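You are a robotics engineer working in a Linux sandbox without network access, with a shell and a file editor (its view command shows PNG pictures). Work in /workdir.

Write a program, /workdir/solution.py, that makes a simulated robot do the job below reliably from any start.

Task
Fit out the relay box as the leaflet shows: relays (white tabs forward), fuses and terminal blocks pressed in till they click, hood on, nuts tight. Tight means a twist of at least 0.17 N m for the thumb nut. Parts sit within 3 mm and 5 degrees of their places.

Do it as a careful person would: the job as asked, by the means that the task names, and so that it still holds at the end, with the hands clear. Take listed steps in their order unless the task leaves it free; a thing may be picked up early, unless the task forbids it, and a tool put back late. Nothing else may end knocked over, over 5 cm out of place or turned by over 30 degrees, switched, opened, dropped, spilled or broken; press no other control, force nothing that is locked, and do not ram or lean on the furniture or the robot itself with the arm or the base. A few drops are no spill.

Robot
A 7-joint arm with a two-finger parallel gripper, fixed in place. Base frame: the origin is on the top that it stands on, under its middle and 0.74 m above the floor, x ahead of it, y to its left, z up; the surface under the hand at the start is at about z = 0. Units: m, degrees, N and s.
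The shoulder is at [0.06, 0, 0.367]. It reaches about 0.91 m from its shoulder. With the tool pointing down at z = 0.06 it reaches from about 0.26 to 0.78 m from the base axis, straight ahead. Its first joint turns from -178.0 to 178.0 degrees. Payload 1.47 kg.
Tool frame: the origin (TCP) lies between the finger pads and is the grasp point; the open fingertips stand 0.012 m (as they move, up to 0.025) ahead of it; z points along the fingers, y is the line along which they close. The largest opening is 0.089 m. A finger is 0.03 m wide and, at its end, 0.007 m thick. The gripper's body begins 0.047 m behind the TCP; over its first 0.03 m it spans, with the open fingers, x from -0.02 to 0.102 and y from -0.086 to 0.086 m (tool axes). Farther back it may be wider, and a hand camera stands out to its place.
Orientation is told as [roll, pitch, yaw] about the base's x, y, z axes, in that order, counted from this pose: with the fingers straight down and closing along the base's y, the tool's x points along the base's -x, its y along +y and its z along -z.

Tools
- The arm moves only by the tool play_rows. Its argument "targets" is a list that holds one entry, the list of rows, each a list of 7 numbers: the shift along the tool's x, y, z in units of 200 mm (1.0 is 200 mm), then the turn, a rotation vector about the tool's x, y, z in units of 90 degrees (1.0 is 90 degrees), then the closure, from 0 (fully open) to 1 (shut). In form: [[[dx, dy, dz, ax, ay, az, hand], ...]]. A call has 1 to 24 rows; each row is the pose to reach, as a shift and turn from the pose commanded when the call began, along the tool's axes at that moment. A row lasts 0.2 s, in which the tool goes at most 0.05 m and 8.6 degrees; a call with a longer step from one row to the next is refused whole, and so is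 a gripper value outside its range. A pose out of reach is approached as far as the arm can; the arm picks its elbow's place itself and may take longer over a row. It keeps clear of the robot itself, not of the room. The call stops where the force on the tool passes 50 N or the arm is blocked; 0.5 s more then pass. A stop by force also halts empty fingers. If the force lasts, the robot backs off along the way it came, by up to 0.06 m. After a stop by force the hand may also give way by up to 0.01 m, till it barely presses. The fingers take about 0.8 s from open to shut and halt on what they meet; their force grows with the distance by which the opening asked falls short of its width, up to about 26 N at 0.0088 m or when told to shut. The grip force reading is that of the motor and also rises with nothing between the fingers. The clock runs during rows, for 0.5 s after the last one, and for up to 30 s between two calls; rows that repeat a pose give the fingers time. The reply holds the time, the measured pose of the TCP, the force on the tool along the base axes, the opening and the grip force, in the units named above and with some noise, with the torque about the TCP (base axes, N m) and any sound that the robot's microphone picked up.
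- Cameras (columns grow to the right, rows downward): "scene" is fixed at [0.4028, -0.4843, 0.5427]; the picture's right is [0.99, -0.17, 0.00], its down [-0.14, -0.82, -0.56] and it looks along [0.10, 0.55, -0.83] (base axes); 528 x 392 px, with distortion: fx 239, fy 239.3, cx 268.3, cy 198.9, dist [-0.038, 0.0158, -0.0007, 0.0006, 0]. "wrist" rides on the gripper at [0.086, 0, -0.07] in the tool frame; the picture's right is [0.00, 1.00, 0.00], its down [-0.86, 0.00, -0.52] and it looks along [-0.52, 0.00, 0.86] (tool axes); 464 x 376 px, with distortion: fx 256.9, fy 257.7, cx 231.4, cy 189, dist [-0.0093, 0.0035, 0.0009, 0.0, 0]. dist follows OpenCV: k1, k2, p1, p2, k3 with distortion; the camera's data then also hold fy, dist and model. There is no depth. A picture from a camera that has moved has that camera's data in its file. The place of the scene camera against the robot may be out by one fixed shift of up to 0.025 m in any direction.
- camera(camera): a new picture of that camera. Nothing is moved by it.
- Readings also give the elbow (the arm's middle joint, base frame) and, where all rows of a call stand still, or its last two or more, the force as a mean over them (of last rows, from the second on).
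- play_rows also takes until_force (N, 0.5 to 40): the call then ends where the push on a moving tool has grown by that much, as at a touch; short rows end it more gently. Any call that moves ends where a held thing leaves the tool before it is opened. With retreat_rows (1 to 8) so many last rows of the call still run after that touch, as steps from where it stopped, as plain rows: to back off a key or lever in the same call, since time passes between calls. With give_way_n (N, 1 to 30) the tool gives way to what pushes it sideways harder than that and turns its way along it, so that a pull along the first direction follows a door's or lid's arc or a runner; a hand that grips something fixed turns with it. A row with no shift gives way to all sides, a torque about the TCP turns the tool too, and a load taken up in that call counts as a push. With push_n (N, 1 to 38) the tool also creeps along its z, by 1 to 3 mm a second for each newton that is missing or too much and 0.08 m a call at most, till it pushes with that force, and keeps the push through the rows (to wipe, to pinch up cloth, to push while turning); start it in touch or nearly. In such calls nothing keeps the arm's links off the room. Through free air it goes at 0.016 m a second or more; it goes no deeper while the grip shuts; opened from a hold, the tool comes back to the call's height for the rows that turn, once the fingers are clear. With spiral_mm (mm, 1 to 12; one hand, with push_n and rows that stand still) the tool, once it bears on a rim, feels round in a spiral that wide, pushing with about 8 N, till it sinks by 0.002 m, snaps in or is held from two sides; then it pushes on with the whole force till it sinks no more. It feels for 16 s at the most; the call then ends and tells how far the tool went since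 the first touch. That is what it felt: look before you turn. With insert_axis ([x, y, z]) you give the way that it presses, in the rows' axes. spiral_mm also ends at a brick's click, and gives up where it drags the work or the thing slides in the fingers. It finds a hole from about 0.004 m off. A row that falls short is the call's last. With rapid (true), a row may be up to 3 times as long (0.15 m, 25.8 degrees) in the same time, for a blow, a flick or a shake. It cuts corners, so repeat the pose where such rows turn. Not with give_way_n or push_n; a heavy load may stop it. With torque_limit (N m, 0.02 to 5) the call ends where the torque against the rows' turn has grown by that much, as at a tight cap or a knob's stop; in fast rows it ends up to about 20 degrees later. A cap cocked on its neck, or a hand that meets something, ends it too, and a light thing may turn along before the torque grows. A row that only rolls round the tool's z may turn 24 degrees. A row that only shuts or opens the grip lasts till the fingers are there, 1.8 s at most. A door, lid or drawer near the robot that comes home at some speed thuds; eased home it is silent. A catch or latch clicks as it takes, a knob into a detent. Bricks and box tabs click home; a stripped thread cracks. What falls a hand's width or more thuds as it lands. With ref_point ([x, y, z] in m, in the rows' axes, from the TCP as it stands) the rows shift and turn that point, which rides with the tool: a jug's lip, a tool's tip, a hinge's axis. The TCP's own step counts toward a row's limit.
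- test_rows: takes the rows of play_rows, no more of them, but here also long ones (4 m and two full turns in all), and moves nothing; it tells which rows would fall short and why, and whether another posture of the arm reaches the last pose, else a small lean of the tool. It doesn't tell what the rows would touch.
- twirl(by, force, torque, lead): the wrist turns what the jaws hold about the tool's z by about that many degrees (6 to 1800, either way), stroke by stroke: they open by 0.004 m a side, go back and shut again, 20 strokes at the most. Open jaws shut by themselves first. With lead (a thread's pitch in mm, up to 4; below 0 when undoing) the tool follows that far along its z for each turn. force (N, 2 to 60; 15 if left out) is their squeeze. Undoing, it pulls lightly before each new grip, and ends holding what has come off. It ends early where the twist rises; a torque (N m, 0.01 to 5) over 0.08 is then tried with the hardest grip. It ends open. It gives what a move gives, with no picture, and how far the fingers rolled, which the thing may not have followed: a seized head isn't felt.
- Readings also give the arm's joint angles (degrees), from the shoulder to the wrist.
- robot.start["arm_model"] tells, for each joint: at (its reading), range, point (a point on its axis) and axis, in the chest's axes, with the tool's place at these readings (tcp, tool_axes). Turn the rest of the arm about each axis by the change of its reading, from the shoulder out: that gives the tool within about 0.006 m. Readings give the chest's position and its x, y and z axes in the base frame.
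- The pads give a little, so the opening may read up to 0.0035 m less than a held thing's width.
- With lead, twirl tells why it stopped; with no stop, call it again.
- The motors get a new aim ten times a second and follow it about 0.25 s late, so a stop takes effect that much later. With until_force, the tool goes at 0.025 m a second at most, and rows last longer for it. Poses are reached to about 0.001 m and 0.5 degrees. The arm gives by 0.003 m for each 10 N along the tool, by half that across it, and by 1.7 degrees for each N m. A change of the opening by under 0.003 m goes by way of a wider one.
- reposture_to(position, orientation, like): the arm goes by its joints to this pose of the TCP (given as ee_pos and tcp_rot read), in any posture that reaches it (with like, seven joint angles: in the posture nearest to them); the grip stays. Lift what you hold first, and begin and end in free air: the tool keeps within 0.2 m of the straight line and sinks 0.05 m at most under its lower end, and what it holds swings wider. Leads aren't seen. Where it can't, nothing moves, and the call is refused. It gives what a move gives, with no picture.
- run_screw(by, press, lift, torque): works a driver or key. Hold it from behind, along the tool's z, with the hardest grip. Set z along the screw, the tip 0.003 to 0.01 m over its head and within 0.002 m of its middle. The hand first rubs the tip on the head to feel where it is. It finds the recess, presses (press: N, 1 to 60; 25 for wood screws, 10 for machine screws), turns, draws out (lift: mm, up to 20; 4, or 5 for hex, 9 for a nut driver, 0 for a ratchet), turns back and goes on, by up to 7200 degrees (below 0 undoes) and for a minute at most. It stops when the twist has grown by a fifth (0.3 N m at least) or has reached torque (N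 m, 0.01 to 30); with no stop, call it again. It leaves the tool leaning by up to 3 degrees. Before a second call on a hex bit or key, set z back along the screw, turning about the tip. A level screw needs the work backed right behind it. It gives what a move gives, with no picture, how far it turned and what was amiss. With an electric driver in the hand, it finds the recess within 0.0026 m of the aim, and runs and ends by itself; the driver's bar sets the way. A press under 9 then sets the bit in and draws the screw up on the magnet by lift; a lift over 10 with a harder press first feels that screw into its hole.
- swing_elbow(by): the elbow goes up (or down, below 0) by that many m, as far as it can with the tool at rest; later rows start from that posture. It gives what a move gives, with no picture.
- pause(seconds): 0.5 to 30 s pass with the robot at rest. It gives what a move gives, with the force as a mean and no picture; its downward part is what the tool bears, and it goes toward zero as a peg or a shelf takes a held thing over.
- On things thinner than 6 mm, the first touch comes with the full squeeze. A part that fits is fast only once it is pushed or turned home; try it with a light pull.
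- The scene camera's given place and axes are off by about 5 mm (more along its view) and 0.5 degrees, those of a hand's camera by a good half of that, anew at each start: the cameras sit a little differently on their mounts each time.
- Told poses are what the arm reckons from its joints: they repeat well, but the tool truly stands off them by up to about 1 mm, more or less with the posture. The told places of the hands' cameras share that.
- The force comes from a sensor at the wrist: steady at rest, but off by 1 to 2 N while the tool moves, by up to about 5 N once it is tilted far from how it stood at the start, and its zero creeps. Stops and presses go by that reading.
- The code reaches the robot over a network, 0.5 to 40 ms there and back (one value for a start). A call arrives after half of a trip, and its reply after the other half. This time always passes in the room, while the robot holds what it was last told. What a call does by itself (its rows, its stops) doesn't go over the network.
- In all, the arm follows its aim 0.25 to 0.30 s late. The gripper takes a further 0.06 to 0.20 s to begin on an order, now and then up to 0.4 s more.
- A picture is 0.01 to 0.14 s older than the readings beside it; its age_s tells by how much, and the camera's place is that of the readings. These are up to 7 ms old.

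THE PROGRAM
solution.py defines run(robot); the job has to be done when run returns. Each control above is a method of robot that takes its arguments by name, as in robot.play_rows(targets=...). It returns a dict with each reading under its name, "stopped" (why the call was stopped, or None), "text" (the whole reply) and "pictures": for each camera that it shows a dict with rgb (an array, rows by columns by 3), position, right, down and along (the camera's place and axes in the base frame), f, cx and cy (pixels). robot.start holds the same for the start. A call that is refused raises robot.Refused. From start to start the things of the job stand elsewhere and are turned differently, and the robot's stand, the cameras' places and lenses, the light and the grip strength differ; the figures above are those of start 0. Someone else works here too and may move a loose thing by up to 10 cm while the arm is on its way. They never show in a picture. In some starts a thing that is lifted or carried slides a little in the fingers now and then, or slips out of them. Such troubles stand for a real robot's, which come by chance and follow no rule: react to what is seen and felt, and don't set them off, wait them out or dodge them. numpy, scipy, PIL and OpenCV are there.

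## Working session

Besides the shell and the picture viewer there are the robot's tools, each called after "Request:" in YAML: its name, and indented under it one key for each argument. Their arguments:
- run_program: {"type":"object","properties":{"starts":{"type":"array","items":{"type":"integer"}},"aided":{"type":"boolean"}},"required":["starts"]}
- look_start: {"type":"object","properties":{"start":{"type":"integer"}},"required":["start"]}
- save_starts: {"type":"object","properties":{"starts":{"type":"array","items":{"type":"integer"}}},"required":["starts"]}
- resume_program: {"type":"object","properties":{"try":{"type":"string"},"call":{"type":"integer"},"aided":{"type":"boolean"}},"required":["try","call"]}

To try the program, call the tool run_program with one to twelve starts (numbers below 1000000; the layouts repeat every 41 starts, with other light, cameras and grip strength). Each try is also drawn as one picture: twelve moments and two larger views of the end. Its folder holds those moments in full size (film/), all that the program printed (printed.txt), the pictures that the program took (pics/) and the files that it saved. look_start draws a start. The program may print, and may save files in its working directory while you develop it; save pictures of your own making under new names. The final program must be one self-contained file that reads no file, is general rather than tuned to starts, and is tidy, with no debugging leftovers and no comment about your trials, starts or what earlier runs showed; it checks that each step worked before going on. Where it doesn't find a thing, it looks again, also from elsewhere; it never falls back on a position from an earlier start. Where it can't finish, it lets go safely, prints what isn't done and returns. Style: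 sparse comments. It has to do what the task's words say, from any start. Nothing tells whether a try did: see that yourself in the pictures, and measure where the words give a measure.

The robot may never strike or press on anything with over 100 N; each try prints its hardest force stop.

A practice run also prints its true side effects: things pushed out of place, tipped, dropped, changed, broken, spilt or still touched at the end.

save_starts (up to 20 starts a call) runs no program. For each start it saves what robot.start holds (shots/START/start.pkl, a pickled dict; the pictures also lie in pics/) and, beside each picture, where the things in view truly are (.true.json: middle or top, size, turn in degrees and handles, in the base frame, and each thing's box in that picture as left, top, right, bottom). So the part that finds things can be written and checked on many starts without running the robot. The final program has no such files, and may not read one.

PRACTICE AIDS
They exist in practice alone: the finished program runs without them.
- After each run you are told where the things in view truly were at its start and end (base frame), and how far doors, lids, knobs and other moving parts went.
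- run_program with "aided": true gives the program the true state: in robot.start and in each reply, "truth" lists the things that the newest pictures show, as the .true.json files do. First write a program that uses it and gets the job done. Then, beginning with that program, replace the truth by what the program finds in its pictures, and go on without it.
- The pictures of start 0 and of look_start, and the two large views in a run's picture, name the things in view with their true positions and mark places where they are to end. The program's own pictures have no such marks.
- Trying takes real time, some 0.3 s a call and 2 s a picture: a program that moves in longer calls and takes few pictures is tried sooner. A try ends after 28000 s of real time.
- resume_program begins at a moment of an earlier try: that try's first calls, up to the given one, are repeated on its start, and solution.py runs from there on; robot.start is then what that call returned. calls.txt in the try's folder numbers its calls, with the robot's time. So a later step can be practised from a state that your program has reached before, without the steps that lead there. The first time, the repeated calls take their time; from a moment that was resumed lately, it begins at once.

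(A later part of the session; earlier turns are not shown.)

View /workdir/v/m.png

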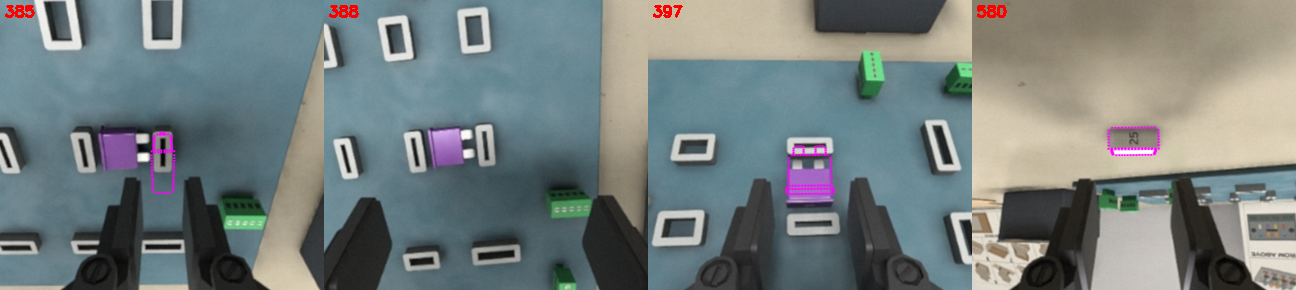

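```bash
cd /workdir; ls; wc -l src/* dev/*; cat build.sh
```

```text
__pycache__
a.txt
b.txt
base0.py
box0.pkl
build.sh
cal.pkl
cal1.0.pkl
cal2.2.pkl
cal3.pkl
col.pkl
crop.py
dev
fitbox.py
fitparts.py
layouts.py
lib.py
mont.py
parts.pkl
pics
rd.py
runs
shots
solution.py
src
start0
stock.pkl
survey.py
survey2.py
t_bias.py
t_board.py
t_cal.py
t_cal2.py
t_col.py
t_ev.py
t_face.py
t_fing.py
t_geo.py
t_held.py
t_ik.py
t_leaf.py
t_leaf2.py
t_leaf3.py
t_part.py
t_pic.py
t_plan.py
t_planner.py
t_rep.py
t_room.py
t_route.py
t_show.py
t_spot.py
t_stock.py
t_there.py
t_tilts.py
v
vis0.py
  179 src/10_geom.py
  262 src/20_arm.py
  143 src/30_shapes.py
  358 src/40_vision.py
  223 src/50_bench.py
  137 src/60_plan.py
  271 src/70_job.py
   45 dev/collect.py
   59 dev/log.py
   23 dev/repost.py
 1700 total
#!/bin/bash
# build.sh [dev file ...] : concatenates the sources (and dev add-ons) into solution.py
cd /workdir && cat src/[0-9]*.py "$@" > solution.py && python -m py_compile solution.py && wc -l solution.py
```

```bash
cd /workdir; cat src/10_geom.py src/20_arm.py src/30_shapes.py
```

```text
"""Fits out the relay box: relays, fuses, terminal blocks, hood, thumb nuts.

Poses are 4x4 matrices in the base frame, in metres; shapes are given in mm.
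"""
from collections import namedtuple
from contextlib import suppress
from itertools import permutations, product

import cv2
import numpy as np
from scipy.spatial import ConvexHull
from scipy.spatial.transform import Rotation

MM = 1e-3
UP = np.array([0.0, 0.0, 1.0])
DOWN = np.diag([-1.0, 1.0, -1.0, 1.0])
CORNERS = np.array(list(product((-1, 1), repeat=3)), float)


class Trouble(Exception):
    """A step did not work; the caller may try another way."""


# ---------------------------------------------------------------- geometry

def turn(axis, degrees):
    a = np.radians(degrees)
    i, j = {"x": (1, 2), "y": (2, 0), "z": (0, 1)}[axis]
    T = np.tile(np.eye(4), np.shape(a) + (1, 1))
    T[..., i, i] = T[..., j, j] = np.cos(a)
    T[..., j, i] = np.sin(a)
    T[..., i, j] = -np.sin(a)
    return T


def shift(*xyz):
    xyz = np.asarray(xyz[0] if len(xyz) == 1 else xyz, float)
    T = np.tile(np.eye(4), xyz.shape[:-1] + (1, 1))
    T[..., :3, 3] = xyz
    return T


def nudge(step):
    """The pose for a shift (first three) and a rotation vector (last three)."""
    T = shift(step[..., :3])
    T[..., :3, :3] = Rotation.from_rotvec(step[..., 3:]).as_matrix()
    return T


def offset(A, B):
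    """The inverse of nudge, for the pose B as seen from A."""
    D = inv(A) @ B
    return np.concatenate([D[..., :3, 3], Rotation.from_matrix(D[..., :3, :3]).as_rotvec()], -1)


def moved(T, step):
    """Shifts a pose and turns it about its origin, both along the outer axes."""
    out = nudge(step) @ T
    out[..., :3, 3] = T[..., :3, 3] + step[..., :3]
    return out


def motion(A, B):
    """The step that takes A to B by `moved`."""
    rotation = Rotation.from_matrix(B[..., :3, :3] @ A[..., :3, :3].swapaxes(-1, -2))
    return np.concatenate([(B - A)[..., :3, 3], rotation.as_rotvec()], -1)


def inv(T):
    return np.linalg.inv(T)


def apply(T, points):
    return np.asarray(points) @ T[:3, :3].T + T[:3, 3]


def norm(v):
    return np.linalg.norm(v, axis=-1)


def unit(v):
    return v / (norm(v)[..., None] + 1e-12)


def apart(A, B):
    """Distance and angle (degrees) between poses."""
    cos = ((A[..., :3, :3] * B[..., :3, :3]).sum((-1, -2)) - 1) / 2
    return norm(A[..., :3, 3] - B[..., :3, 3]), np.degrees(np.arccos(np.clip(cos, -1, 1)))


def lean(T):
    return np.degrees(np.arccos(np.clip(T[..., 2, 2], -1, 1)))


def heading(v):
    return np.degrees(np.arctan2(v[..., 1], v[..., 0]))


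def level(T, z):
    return shift(T[0, 3], T[1, 3], z) @ turn("z", heading(T[:3, 0]))


def between(A, B, count):
    return A @ nudge(np.linspace(0, 1, count + 1)[1:, None] * offset(A, B))


def about(point, T):
    return shift(point) @ T @ shift(-np.asarray(point))


class Boxes:
    """Oriented boxes: poses T and half sizes."""

    def __init__(self, T, half):
        self.T, self.half = T, half

    @staticmethod
    def of(*spans):
        s = np.array(spans, float).reshape(-1, 3, 2) * MM
        return Boxes(shift(s.mean(2)), np.abs(s[..., 1] - s[..., 0]) / 2)

    def __add__(self, other):
        return Boxes(np.concatenate([self.T, other.T]), np.concatenate([self.half, other.half]))

    def __getitem__(self, index):
        return Boxes(self.T[index], self.half[index])

    def at(self, T):
        return Boxes(T @ self.T, self.half)

    def grown(self, margin):
        return Boxes(self.T, self.half + margin)

    def corners(self):
        local = CORNERS * self.half[:, None]
        return local @ self.T[:, :3, :3].transpose(0, 2, 1) + self.T[:, None, :3, 3]

    def local(self, points):
        R = self.T[:, :3, :3]
        flat = np.reshape(points, (-1, 3)) @ R.transpose(1, 0, 2).reshape(3, -1)
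        return flat.reshape(np.shape(points)[:-1] + (len(R), 3)) - np.einsum("mi,mij->mj", self.T[:, :3, 3], R)

    def distance(self, points):
        return norm(np.maximum(np.abs(self.local(points)) - self.half, 0))

    def hide(self, eye, points):
        """Whether a box lies between the eye and each point."""
        a, b = self.local(eye), self.local(points)
        d = np.where(np.abs(b - a) < 1e-9, 1e-9, b - a)
        t0, t1 = (-self.half - a) / d, (self.half - a) / d
        enter, leave = np.minimum(t0, t1).max(-1), np.maximum(t0, t1).min(-1)
        return ((enter < leave) & (enter < 1) & (leave > 0)).any(-1)

    def gap(self, poses, others, cap=0.01):
        """Least separation (below 0: overlap) from the others, for each pose of these boxes."""
        poses = np.reshape(poses, (-1, 4, 4))
        if len(poses) > 400:
            return np.concatenate([self.gap(poses[i:i + 400], others, cap) for i in range(0, len(poses), 400)])
        result = np.full(len(poses), float(cap))
        if not len(poses):
            return result
        T = poses[:, None] @ self.T
        k, n, m = np.nonzero(others.distance(T[..., :3, 3]) - norm(self.half)[:, None] < cap)
        A, B, a, b = T[k, n], others.T[m], self.half[n], others.half[m]
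        R = A[:, :3, :3].transpose(0, 2, 1) @ B[:, :3, :3]
        t = np.einsum("pi,pij->pj", B[:, :3, 3] - A[:, :3, 3], A[:, :3, :3])
        Q = np.abs(R)
        sep = np.maximum((np.abs(t) - a - np.einsum("pij,pj->pi", Q, b)).max(1),
                         (np.abs(np.einsum("pi,pij->pj", t, R)) - b - np.einsum("pij,pi->pj", Q, a)).max(1))
        for i, j in product(range(3), repeat=2):
            i1, i2, j1, j2 = (i + 1) % 3, (i + 2) % 3, (j + 1) % 3, (j + 2) % 3
            s = (np.abs(t[:, i2] * R[:, i1, j] - t[:, i1] * R[:, i2, j])
                 - a[:, i1] * Q[:, i2, j] - a[:, i2] * Q[:, i1, j] - b[:, j1] * Q[:, i, j2] - b[:, j2] * Q[:, i, j1])
            length = np.sqrt(np.maximum(1 - R[:, i, j] ** 2, 1e-12))
            sep = np.where(length > 0.02, np.maximum(sep, s / length), sep)
        np.minimum.at(result, k, sep)
        return result


# ---------------------------------------------------------------- the robot

WIDEST = 0.0887
STAND = Boxes.of((-175, 140, -130, 220, 68, 102), (-115, 115, -50, 50, 0, 70), (-50, 50, -115, 115, 0, 70),
                 (-90, 90, -90, 90, 0, 70), (-130, -60, 138, 208, 100, 1400))
LOW = Boxes.of((-2000, 2000, -2000, 2000, -100, 38))
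COLUMN = Boxes.of((5, 115, -55, 55, 100, 300), (-5, 125, -65, 65, 100, 115), (-15, 135, -75, 75, 300, 420))
BODY = (Boxes.of((-23, 23, -58, 58, -80, -47), (-31, 31, -57, 57, -120, -80), (-40, 40, -58, 55, -200, -120),
                 (-64, -30, -19, 19, -129, -88), (30, 85, -7, 7, -135, -95))
        + Boxes.of((-16, 16, -17, 17, -32, 1)).at(shift(0.086, 0, -0.07) @ turn("y", -31)))


def fingertip(width):
    """How far the fingertips stand ahead of the TCP at this opening."""
    return np.sqrt(0.055 ** 2 - (width / 2 - 0.009) ** 2) - 0.030


def fingers(width, inner=None):
    """Both fingers (pads first), swept from the opening `inner` to `width`."""
    a, b, z = (width if inner is None else inner) / 2 / MM, width / 2 / MM, fingertip(width) / MM
    return Boxes.of(*[(-x, x, s * a, s * (b + thick), z - back, z - front)
                      for x, thick, front, back in ((15.5, 6.6, 0, 9), (15.5, 9.5, 9, 44), (10.5, 14, 9, 24),
                                                    (10.5, 15.5, 24, 44), (18, 21, 42, 56), (18, 38, 54, 66),
                                                    (12, 54, 62, 92))
                      for s in (-1, 1)])


def hand(width, inner=None):
    """The hand with the margins that it needs."""
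    f = fingers(width, inner)
    return f[:8].grown(0.6 * MM) + f[8:].grown(2 * MM) + BODY.grown(4 * MM)


class Chain:
    """Kinematics of the arm, whose axes run z, y, z, y, z, y, z when it stands straight up."""

    def __init__(self, model, chest):
        points, axes = np.array(model["point"]), unit(np.array(model["axis"]))
        tool = shift(model["tcp"])
        tool[:3, :3] = np.array(model["tool_axes"]).T
        for i in range(6, -1, -1):
            back = about(points[i], nudge(np.r_[0, 0, 0, -axes[i] * np.radians(model["at"][i])]))
            points[i + 1:] = apply(back, points[i + 1:])
            tool = back @ tool
        tool[:3, :3] = np.round(tool[:3, :3])
        self.points, self.tool = points + chest, shift(chest) @ tool
        self.range = np.array(model["range"])

    def links(self, q):
        T, out = np.eye(4), []
        for i, axis in enumerate("zyzyzyz"):
            T = T @ about(self.points[i], turn(axis, q[..., i]))
            out.append(T)
        return out

    def pose(self, q):
        return self.links(q)[6] @ self.tool

    def gap(self, q, obstacles):
        """Clearance of the forearm and wrist from the obstacles, and of the hand from the upper arm."""
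        L, P = self.links(q), self.points
        at = lambda i, p: L[i][..., :3, :3] @ p + L[i][..., :3, 3]
        side = np.array([0, 0.04, 0])
        balls = [(at(3, P[3]), 0.095), (at(5, P[5] + side), 0.055), (at(5, P[5] - side), 0.055),
                 (at(5, P[6]), 0.048), (at(5, P[6] - 0.06 * UP), 0.05), (at(5, P[6] - 0.11 * UP), 0.05)]
        balls += [(at(3, P[4] - d * UP), 0.058) for d in (0.07, 0.14, 0.21, 0.28)]
        gap = np.min([obstacles.distance(c).min(-1) - r for c, r in balls], 0)
        for p, r in (((0.097, 0, -0.088), 0.025), ((0, 0, -0.1), 0.06), ((0, 0, -0.01), 0.04)):
            c = at(6, apply(self.tool, p))
            for u in (0.3, 0.6, 0.9):
                gap = np.minimum(gap, norm(c - at(2, P[1] + u * (P[3] - P[1]))) - r - 0.065)
            for d in (0.08, 0.16, 0.24):
                gap = np.minimum(gap, norm(c - at(3, P[4] - d * UP)) - r - 0.055)
        return gap

    def postures(self, poses):
        """All elbow-out solutions over a grid of the last joint, and what each costs."""
        S, E, W, F = self.points[[1, 3, 5, 6]]
        q7 = np.tile(np.arange(-170, 171, 4.0), 2)
        flip = np.arange(len(q7)) >= len(q7) / 2
        L6 = (poses @ inv(self.tool))[:, None] @ about(F, turn("z", -q7))
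        d = L6[..., :3, :3] @ W + L6[..., :3, 3] - S
        a, b = E - S, W - E
        cos = (norm(d) ** 2 - a @ a - b @ b) / (2 * norm(a) * norm(b))
        straight = np.degrees(np.arctan2(a[0], a[2]) - np.arctan2(b[0], b[2]))
        q4 = straight + np.degrees(np.arccos(np.clip(cos, -1, 1)))
        back = turn("y", -q4)[..., :3, :3]
        v = back @ a + b
        y6 = L6[..., :3, 1]
        sin = -(d * y6).sum(-1) / v[..., 0]
        q5 = np.degrees(np.arcsin(np.clip(sin, -1, 1)))
        q5 = np.where(flip, (360 - q5) % 360 - 180, q5)
        R5 = turn("z", q5)[..., :3, :3]

        def frame(u, w):
            u, n = unit(u), unit(np.cross(u, w))
            return np.stack([u, n, np.cross(u, n)], -1)
        R4 = frame(d, y6) @ frame(v, R5[..., 1]).swapaxes(-1, -2)
        R6, R3 = (R4 @ R5).swapaxes(-1, -2) @ L6[..., :3, :3], R4 @ back
        q6 = np.degrees(np.arctan2(R6[..., 0, 2], R6[..., 2, 2]))
        s = np.where(R3[..., 2, 0] > 0, -1, 1)
        q1 = heading(s[..., None] * R3[..., 2])
        q3 = np.degrees(np.arctan2(s * R3[..., 2, 1], -s * R3[..., 2, 0]))
        q = np.stack([q1, s * lean(R3), q3, q4, q5, q6, q7 + 0 * q1], -1)
        room = np.minimum(q - self.range[:, 0], self.range[:, 1] - q)
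        elbow = (R3 @ a) * [1, 1, 0]
        aside = np.abs(np.cross(unit(d * [1, 1, 0]), elbow)[..., 2])
        cost = ((aside / 0.12) ** 2 + (np.maximum(20 - room, 0) ** 2).sum(-1) / 150 + (q5 / 130) ** 2
                + (np.maximum(straight + 25 - q4, 0) / 10) ** 2 + (np.maximum(np.abs(q6) - 105, 0) / 15) ** 2
                + np.maximum(0.1 - (R3 @ a)[..., 2], 0) * 20)
        good = (np.abs(sin) <= 1) & (q4 > straight + 7) & (cos > -1) & (room.min(-1) > 1.5)
        return q, np.where(good, cost, np.inf)

    def solve(self, poses, near=None, pull=1.0):
        """The best posture for each pose, and its cost (inf where there is none)."""
        poses = np.reshape(poses, (-1, 4, 4))
        best, costs = np.zeros((len(poses), 7)), np.zeros(len(poses))
        for i in range(0, len(poses), 200):
            q, cost = self.postures(poses[i:i + 200])
            if near is not None:
                way = np.abs(q - near)
                cost = cost + pull * (way.max(-1) / 120 + way.sum(-1) / 400)
            pick = np.arange(len(q)), cost.argmin(1)
            best[i:i + 200], costs[i:i + 200] = q[pick], cost[pick]
        return best, costs


class Arm:
    """Motion. Keeps the commanded pose, since rows count from it."""

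    def __init__(self, robot):
        self.robot = robot
        self.chain = Chain(robot.start["arm_model"], np.array(robot.start["chest position"]))
        self.read(robot.start)
        self.aim = self.pose.copy()
        self.closure = float(np.clip(1 - self.width / WIDEST, 0, 1))
        self.load = Boxes.of()

    def read(self, reply):
        self.reply = reply
        self.pose = shift(reply["ee_pos"])
        self.pose[:3, :3] = Rotation.from_euler("xyz", reply["tcp_rot"], degrees=True).as_matrix() @ DOWN[:3, :3]
        self.joints = np.array(reply["joint angles"], float)
        self.width = reply["gripper_width"]
        self.stopped = reply["stopped"]
        self.heard = str(reply.get("heard") or "")

    def call(self, name, **arguments):
        try:
            self.read(getattr(self.robot, name)(**arguments))
        except self.robot.Refused as refusal:
            raise Trouble(f"{name} was refused: {refusal}") from None

    def rows(self, poses):
        steps = offset(self.aim, np.array(poses)) / np.repeat([0.2, np.pi / 2], 3)
        return [[[*map(float, step), self.closure] for step in steps]]

    def play(self, poses, **options):
        start = self.aim
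        self.call("play_rows", targets=self.rows(poses), **options)
        way, angle = apart(self.pose, poses[-1])
        if self.stopped and "row's line" in self.stopped:
            line = np.concatenate([start[None], between(start, poses[-1], 400)])
            self.aim = line[np.argmin(apart(line, self.pose)[0] + 1e-4 * apart(line, self.pose)[1])]
        elif self.stopped or "push_n" in options or "give_way_n" in options or way > 0.004 or angle > 2:
            self.aim = self.pose.copy()
        else:
            self.aim = poses[-1].copy()

    def line(self, goal, step=0.03, settle=0, **options):
        """Goes straight; tells whether it arrived."""
        way, angle = apart(self.aim, goal)
        poses = [*between(self.aim, goal, int(max(way / step, angle / 7.5)) + 1)] + [goal] * settle
        for i in range(0, len(poses), 24):
            self.play(poses[i:i + 24], **options)
            if self.stopped:
                return False
        way, angle = apart(self.pose, goal)
        return way < 0.003 and angle < 2

    def grip(self, width):
        closure = float(np.clip(1 - width / WIDEST, 0, 1))
        if closure != self.closure:
            self.closure = closure
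            self.play([self.aim])

    def reaches(self, poses):
        reply = self.robot.test_rows(targets=self.rows(poses))
        return "would fall short" not in reply["text"]

    def outline(self):
        return hand(self.width) + self.load

    def route(self, goal, posture, obstacles, refused):
        """Legs (pose, posture or None for a straight one) that keep clear of the obstacles."""
        chain, shape = self.chain, self.outline()
        need = min(0.015, shape.gap([self.aim, goal], obstacles, 0.02).min() / 2)
        arm_need = min(0.01, chain.gap(np.array([self.joints, posture]), obstacles).min() - 0.005)

        def sweeps(q0, q1):
            if any(np.abs(np.r_[q0, q1] - pair).max() < 8 for pair in refused):
                return False
            q = np.linspace(q0, q1, int(np.abs(q1 - q0).max() / 3) + 3)
            T = chain.pose(q)
            p, a, b = T[:, :3, 3], T[0, :3, 3], T[-1, :3, 3]
            foot = a + np.clip((p - a) @ (b - a) / (norm(b - a) ** 2 + 1e-9), 0, 1)[:, None] * (b - a)
            return (norm(p - foot).max() < 0.18 and p[:, 2].min() > min(a[2], b[2]) - 0.04
                    and shape.gap(T, obstacles + LOW, 0.02).min() > max(need, 0.012) and chain.gap(q, obstacles).min() > arm_need)

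        def gates(pose, q):
            """Poses in free air from which a straight move leads to this one."""
            found, outward = [(pose, q)], unit((pose[:3, 3] - chain.points[0]) * [1, 1, 0])
            for height, away in ((0.13, 0), (0.18, 0), (0.15, 0.07), (0.24, 0), (0.2, -0.08), (0.22, 0.12), (0.08, 0.12), (0.32, 0.04)):
                T = shift(away * outward + max(height - pose[2, 3], 0) * UP) @ pose
                (near,), (cost,) = chain.solve(T, q, 20)
                if (norm((T - pose)[:3, 3]) > 0.01 and cost < 35 and chain.gap(near, obstacles) > arm_need
                        and shape.gap(between(pose, T, 10), obstacles, 0.02).min() > need):
                    found.append((T, near))
            return found

        way, angle = apart(self.aim, goal)
        if angle < 40 and way < 0.2 and np.abs(posture - self.joints).max() < 45 and not refused:
            if shape.gap(between(self.aim, goal, 12), obstacles, 0.02).min() > need:
                return [(goal, None)]
        pairs = sorted(product(enumerate(gates(self.aim, self.joints)), enumerate(gates(goal, posture))),
                       key=lambda pair: pair[0][0] + pair[1][0])
        for detour in [None, *product((0.5, 0.1, 0.9), ((0, 125, 55), (15, 110, 60), (-10, 110, 50)))]:
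            for (i, (a, qa)), (j, (b, qb)) in pairs[::1 if detour is None else 3]:
                path = [qa, qb]
                if detour:
                    share, (shoulder, elbow, wrist) = detour
                    bearing = heading((a + share * (b - a))[:3, 3] - chain.points[0])
                    path.insert(1, np.array([bearing, shoulder, 0, elbow, 0, wrist, qa[6] + share * (qb[6] - qa[6])]))
                if all(sweeps(q0, q1) for q0, q1 in zip(path, path[1:])):
                    return [(a, None)] * (i > 0) + [(chain.pose(q), q) for q in path[1:-1]] + [(b, qb)] + [(goal, None)] * (j > 0)
        raise Trouble("no clear way")

    def travel(self, goal, posture, obstacles):
        """Goes through free air to a pose."""
        refused = []
        for _ in range(12):
            for pose, q in self.route(goal, posture, obstacles, refused):
                pair, arrived = np.r_[self.joints, posture if q is None else q], False
                if q is None:
                    arrived = self.line(pose, 0.04, settle=1)
                else:
                    rpy = Rotation.from_matrix((pose @ DOWN)[:3, :3]).as_euler("xyz", degrees=True)
                    self.stopped = None
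                    with suppress(Trouble):
                        self.call("reposture_to", position=pose[:3, 3].tolist(), orientation=rpy.tolist(), like=q.tolist())
                        arrived = not self.stopped and apart(self.pose, pose)[0] < 0.004
                        self.aim = (pose if arrived else self.pose).copy()
                if self.stopped:
                    raise Trouble(self.stopped)
                if not arrived:
                    refused.append(pair if q is not None else 0 * pair)
                    break
            else:
                return
        raise Trouble("no clear way")


# ---------------------------------------------------------------- the things

def slab(x, y, a, b):
    return np.array([x, y]) + np.array([[-a, -b], [a, -b], [a, b], [-a, b]]) / 2


def ring(x, y, radius, count):
    a = np.arange(count) * 2 * np.pi / count
    return np.c_[x + radius * np.cos(a), y + radius * np.sin(a)]


def outlines(prisms):
    """The edges of upright prisms (outline, bottom, top, which): two ends, two normals, whether only an outline.

    t, b and s choose the top, bottom and side edges; capitals count only where they are an outline.
    """
    for outline, z0, z1, which in prisms:
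        low, high = (np.c_[outline, np.full(len(outline), z)] for z in (z0, z1))
        side = unit(np.cross(np.roll(low, -1, 0) - low, UP))
        for i in range(len(low)):
            for key, *edge in (("t", high[i - 1], high[i], side[i - 1], UP), ("b", low[i - 1], low[i], side[i - 1], -UP),
                               ("s", low[i], high[i], side[i - 1], side[i])):
                if key in which.lower():
                    yield *edge, key not in which


class Shape:
    """Points along edges, and the boxes that make up the solid."""

    def __init__(self, edges, solid, step=2.5):
        self.solid, rows = solid, []
        for a, b, m, n, outline in edges:
            count = max(1, int(norm(b - a) / step))
            rows += [[*(a + u / (count + 1) * (b - a)) * MM, *unit(b - a), *m, *n, outline] for u in range(1, count + 1)]
        self.points, self.tangents, self.left, self.right, outline = np.split(np.array(rows), [3, 6, 9, 12], 1)
        self.outline = outline[:, 0] > 0

    def visible(self, eyes):
        """Indices of eye and point, for each point that an eye sees."""
        d = unit(eyes[:, None] - self.points)
        a, b = (d * self.left).sum(-1), (d * self.right).sum(-1)
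        least = np.minimum(a, b)
        k, i = np.nonzero(np.where(self.outline, a * b < 0, (np.maximum(a, b) > 0) & ((least < 0) | (least > 0.12))))
        free = ~self.solid.hide(eyes[k], self.points[i] + d[k, i] * MM)
        return k[free], i[free]


def spans(prisms):
    return Boxes.of(*[(o[:, 0].min(), o[:, 0].max(), o[:, 1].min(), o[:, 1].max(), z0, z1) for o, z0, z1, _ in prisms])


# Outlines of the open fingers, as the wrist camera sees them.
FINGERTIPS = Shape([(np.array(a) * [1, side, 1], np.array(b) * [1, side, 1], -UP, -UP, False) for side in (-1, 1)
                    for a, b in (((9, 44.35, 10.4), (-9, 44.35, 10.4)), ((-14.2, 44.35, 6), (-14.2, 44.35, -22)),
                                 ((15.4, 51.8, 6), (15.4, 51.8, -8)), ((14.3, 46.8, 11), (14.3, 50.2, 11)))], Boxes.of(), 1)

# The fixture, in the frame of the box: x to the right, y to the back, z up from the table.
BOARD_TOP, BASE_TOP, NEST_TOP, SOCKET_TOP, STUD_TOP = 8, 27, 17, 37, 85
BOARD = (0, -20, 800, 320)
SOCKET_X = (-54, -18, 18, 54)
RELAY_Y, FUSE_Y, HEADER_Y = 43, -3, -53
HEADER_X = {6: -75, 3: -22, 5: 29, 4: 80}
STUDS = ((-87, 17), (87, 17))
NESTS = {"relay": [(165 + 50 * k, 55, 19, 26) for k in range(4)],
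         "fuse": [(165 + 50 * k, -20, 12, 30) for k in range(4)],
         **{ways: [(135 + 60 * k, -110, 8 + 5.08 * ways, 16)] for k, ways in enumerate((3, 5, 4, 6))}}
SOCKETS = ([(slab(x, RELAY_Y, 17.8, 29.7), BASE_TOP, SOCKET_TOP, "TSB") for x in SOCKET_X]
           + [(slab(x, FUSE_Y, 13.7, 27.6), BASE_TOP, SOCKET_TOP, "TSB") for x in SOCKET_X]
           + [(slab(x, HEADER_Y, 5.6 + 5.08 * ways, 13.8), BASE_TOP, SOCKET_TOP, "TSB") for ways, x in HEADER_X.items()])
PRISMS = ([(slab(0, 0, 219.5, 149.5), BOARD_TOP, BASE_TOP, "t")] + SOCKETS
          + [(slab(*nest), BOARD_TOP, NEST_TOP, "t") for row in NESTS.values() for nest in row]
          + [(ring(*stud, r, 12), z0, z1, "S") for stud in STUDS for r, z0, z1 in ((4.5, BASE_TOP, 73), (2.4, 73, STUD_TOP))])
FIXTURE = Shape(outlines(PRISMS), spans(PRISMS), 3)
TABLE = Boxes.of((-2000, 2000, -2000, 2000, -100, 0))
FLOORS = TABLE + Boxes.of((-400, 400, -180, 140, 0, BOARD_TOP)) + FIXTURE.solid[:1]
BRACKETS = Boxes.of(*[(a * 94, a * 118.5, b * 59, b * 83.5, BOARD_TOP, NEST_TOP) for a in (-1, 1) for b in (-1, 1)])
# The tub, the label feeder and its label, the blocks beside it, and the wall.
NEIGHBOURS = Boxes.of((-665, -416, 5, 326, 0, 125), (438, 562, -150, -28, 0, 78), (445, 555, -178, -140, 62, 82),
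                      (540, 900, -400, -100, 0, 80), (-2000, 2000, 362, 500, 0, 1500))
EASEL = shift(0, 0.155, 0) @ turn("x", 63)
LEAFLET = Boxes.of((-215, 215, -4, 300, -60, 5), (-215, 215, 30, 200, -170, -60))
LABEL = Boxes.of((-68, 68, -168, -142, 0, BOARD_TOP))


PAINTS = ("body", "metal", "tab")


class Kind:
    """A sort of part, z up, with its origin in the middle of its body. Pieces are prisms and their paints."""

    def __init__(self, name, size, pieces, solid=None):
        self.name, self.half = name, np.array(size) * MM / 2
        prisms = [piece[:4] for piece in pieces if piece[4] in ("body", "metal", "clear")]
        self.shape = Shape(outlines(piece[:4] for piece in pieces), spans(prisms) if solid is None else solid, 2)
        self.corners = np.array([(*p, z) for outline, *heights, _ in prisms for p in outline for z in heights]) * MM
        self.rests = ConvexHull(self.corners).equations
        spots = [(*spot, paint) for *prism, paint in pieces if paint in PAINTS for spot in faces(*prism[:3])]
        self.skin = Shape([(p - n / 100, p + n / 100, n, n, False) for p, n, _, _ in spots], self.shape.solid)
        self.area = np.array([area for _, _, area, _ in spots])
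        self.paint = np.array([PAINTS.index(paint) for *_, paint in spots])


def faces(outline, z0, z1):
    """Spots (point, normal, area) on the faces of a prism."""
    step = np.clip(np.sort([*np.ptp(outline, axis=0), z1 - z0])[1] / 3, 2.2, 4.5)

    def shares(length):
        count = max(1, round(length / step))
        return (np.arange(count) + 0.5) / count
    sides = unit(np.cross(np.c_[outline - np.roll(outline, 1, 0), 0 * outline[:, 0]], UP))
    for a, b, n in zip(np.roll(outline, 1, 0), outline, sides):
        grid = list(product(shares(norm(b - a)), shares(z1 - z0)))
        for u, v in grid:
            yield np.r_[a + u * (b - a), z0 + v * (z1 - z0)], n, norm(b - a) * (z1 - z0) / len(grid)
    size = np.ptp(outline, axis=0)
    grid = outline.min(0) + size * np.array(list(product(*map(shares, size))))
    for p in grid:
        if (((p - outline) * sides[:, :2]).sum(1) < 0).all():
            yield np.r_[p, z1], UP, size.prod() / len(grid)
            yield np.r_[p, z0], -UP, size.prod() / len(grid)


def block(ways):
    length, screws = 2 + 5.08 * ways, 5.08 * (np.arange(ways) - (ways - 1) / 2)
    return Kind(ways, (length, 13, 17),
                [(slab(0, 0, length, 13), -8.5, 8.5, "tsb", "body"), (slab(0, 0, length - 4, 6), -16.5, -8.5, "Sb", "body")]
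                + [(slab(x, 0, 3, 13.1), -3.7, 1.3, "tsb", None) for x in screws]
                + [(ring(x, 0, 2.6, 4), 8.5, 8.6, "t", None) for x in screws])


RELAY = Kind("relay", (16, 28, 28), [(slab(0, 0, 16, 28), -14, 14, "tsb", "body"), (slab(0, -8, 7, 6), 14, 14.4, "t", "tab"),
                                     (slab(0, -7, 4, 2), -22, -14, "SB", "metal"), (slab(0, 7, 9, 2), -22, -14, "SB", "metal")])
FUSE = Kind("fuse", (10, 26, 22), [(slab(0, 0, 10, 26), -11, 9, "sb", "body"), (slab(0, 0, 12, 28), 9, 11, "tSB", "body")]
            + [(slab(0, y, 2, 6.5), -19, -11, "SB", "metal") for y in (-7.2, 7.2)])
BLOCKS = [block(ways) for ways in HEADER_X]
NUT = Kind("nut", (24.4, 24.4, 10), [(ring(0, 0, 12.2, 32), -5, 5, "tbS", "body"), (ring(0, 0, 7, 16), -9, -5, "bS", "body"),
                                     (ring(0, 0, 2.8, 8), -9, 5, "tb", None)],
           Boxes.of(*[(-11.3, 11.3, -4.7, 4.7, -5, 5)] * 4, *[(-5.3, 5.3, -5.3, 5.3, -9, 0)] * 2).at(turn("z", np.arange(6) * 45)))
HOOD = Kind("hood", (48, 11, 22), [(slab(0, 0, 48, 11), -11, 11, "tsb", "body"), (slab(0, 0, 208, 102), -60, -11, "tS", "clear")])
KINDS = {"hood": [HOOD], "blue": [RELAY], "orange": [RELAY], "green": BLOCKS, "red": [FUSE], "yellow": [FUSE],
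         "purple": [FUSE], "black": [NUT], "white": [FUSE]}
```

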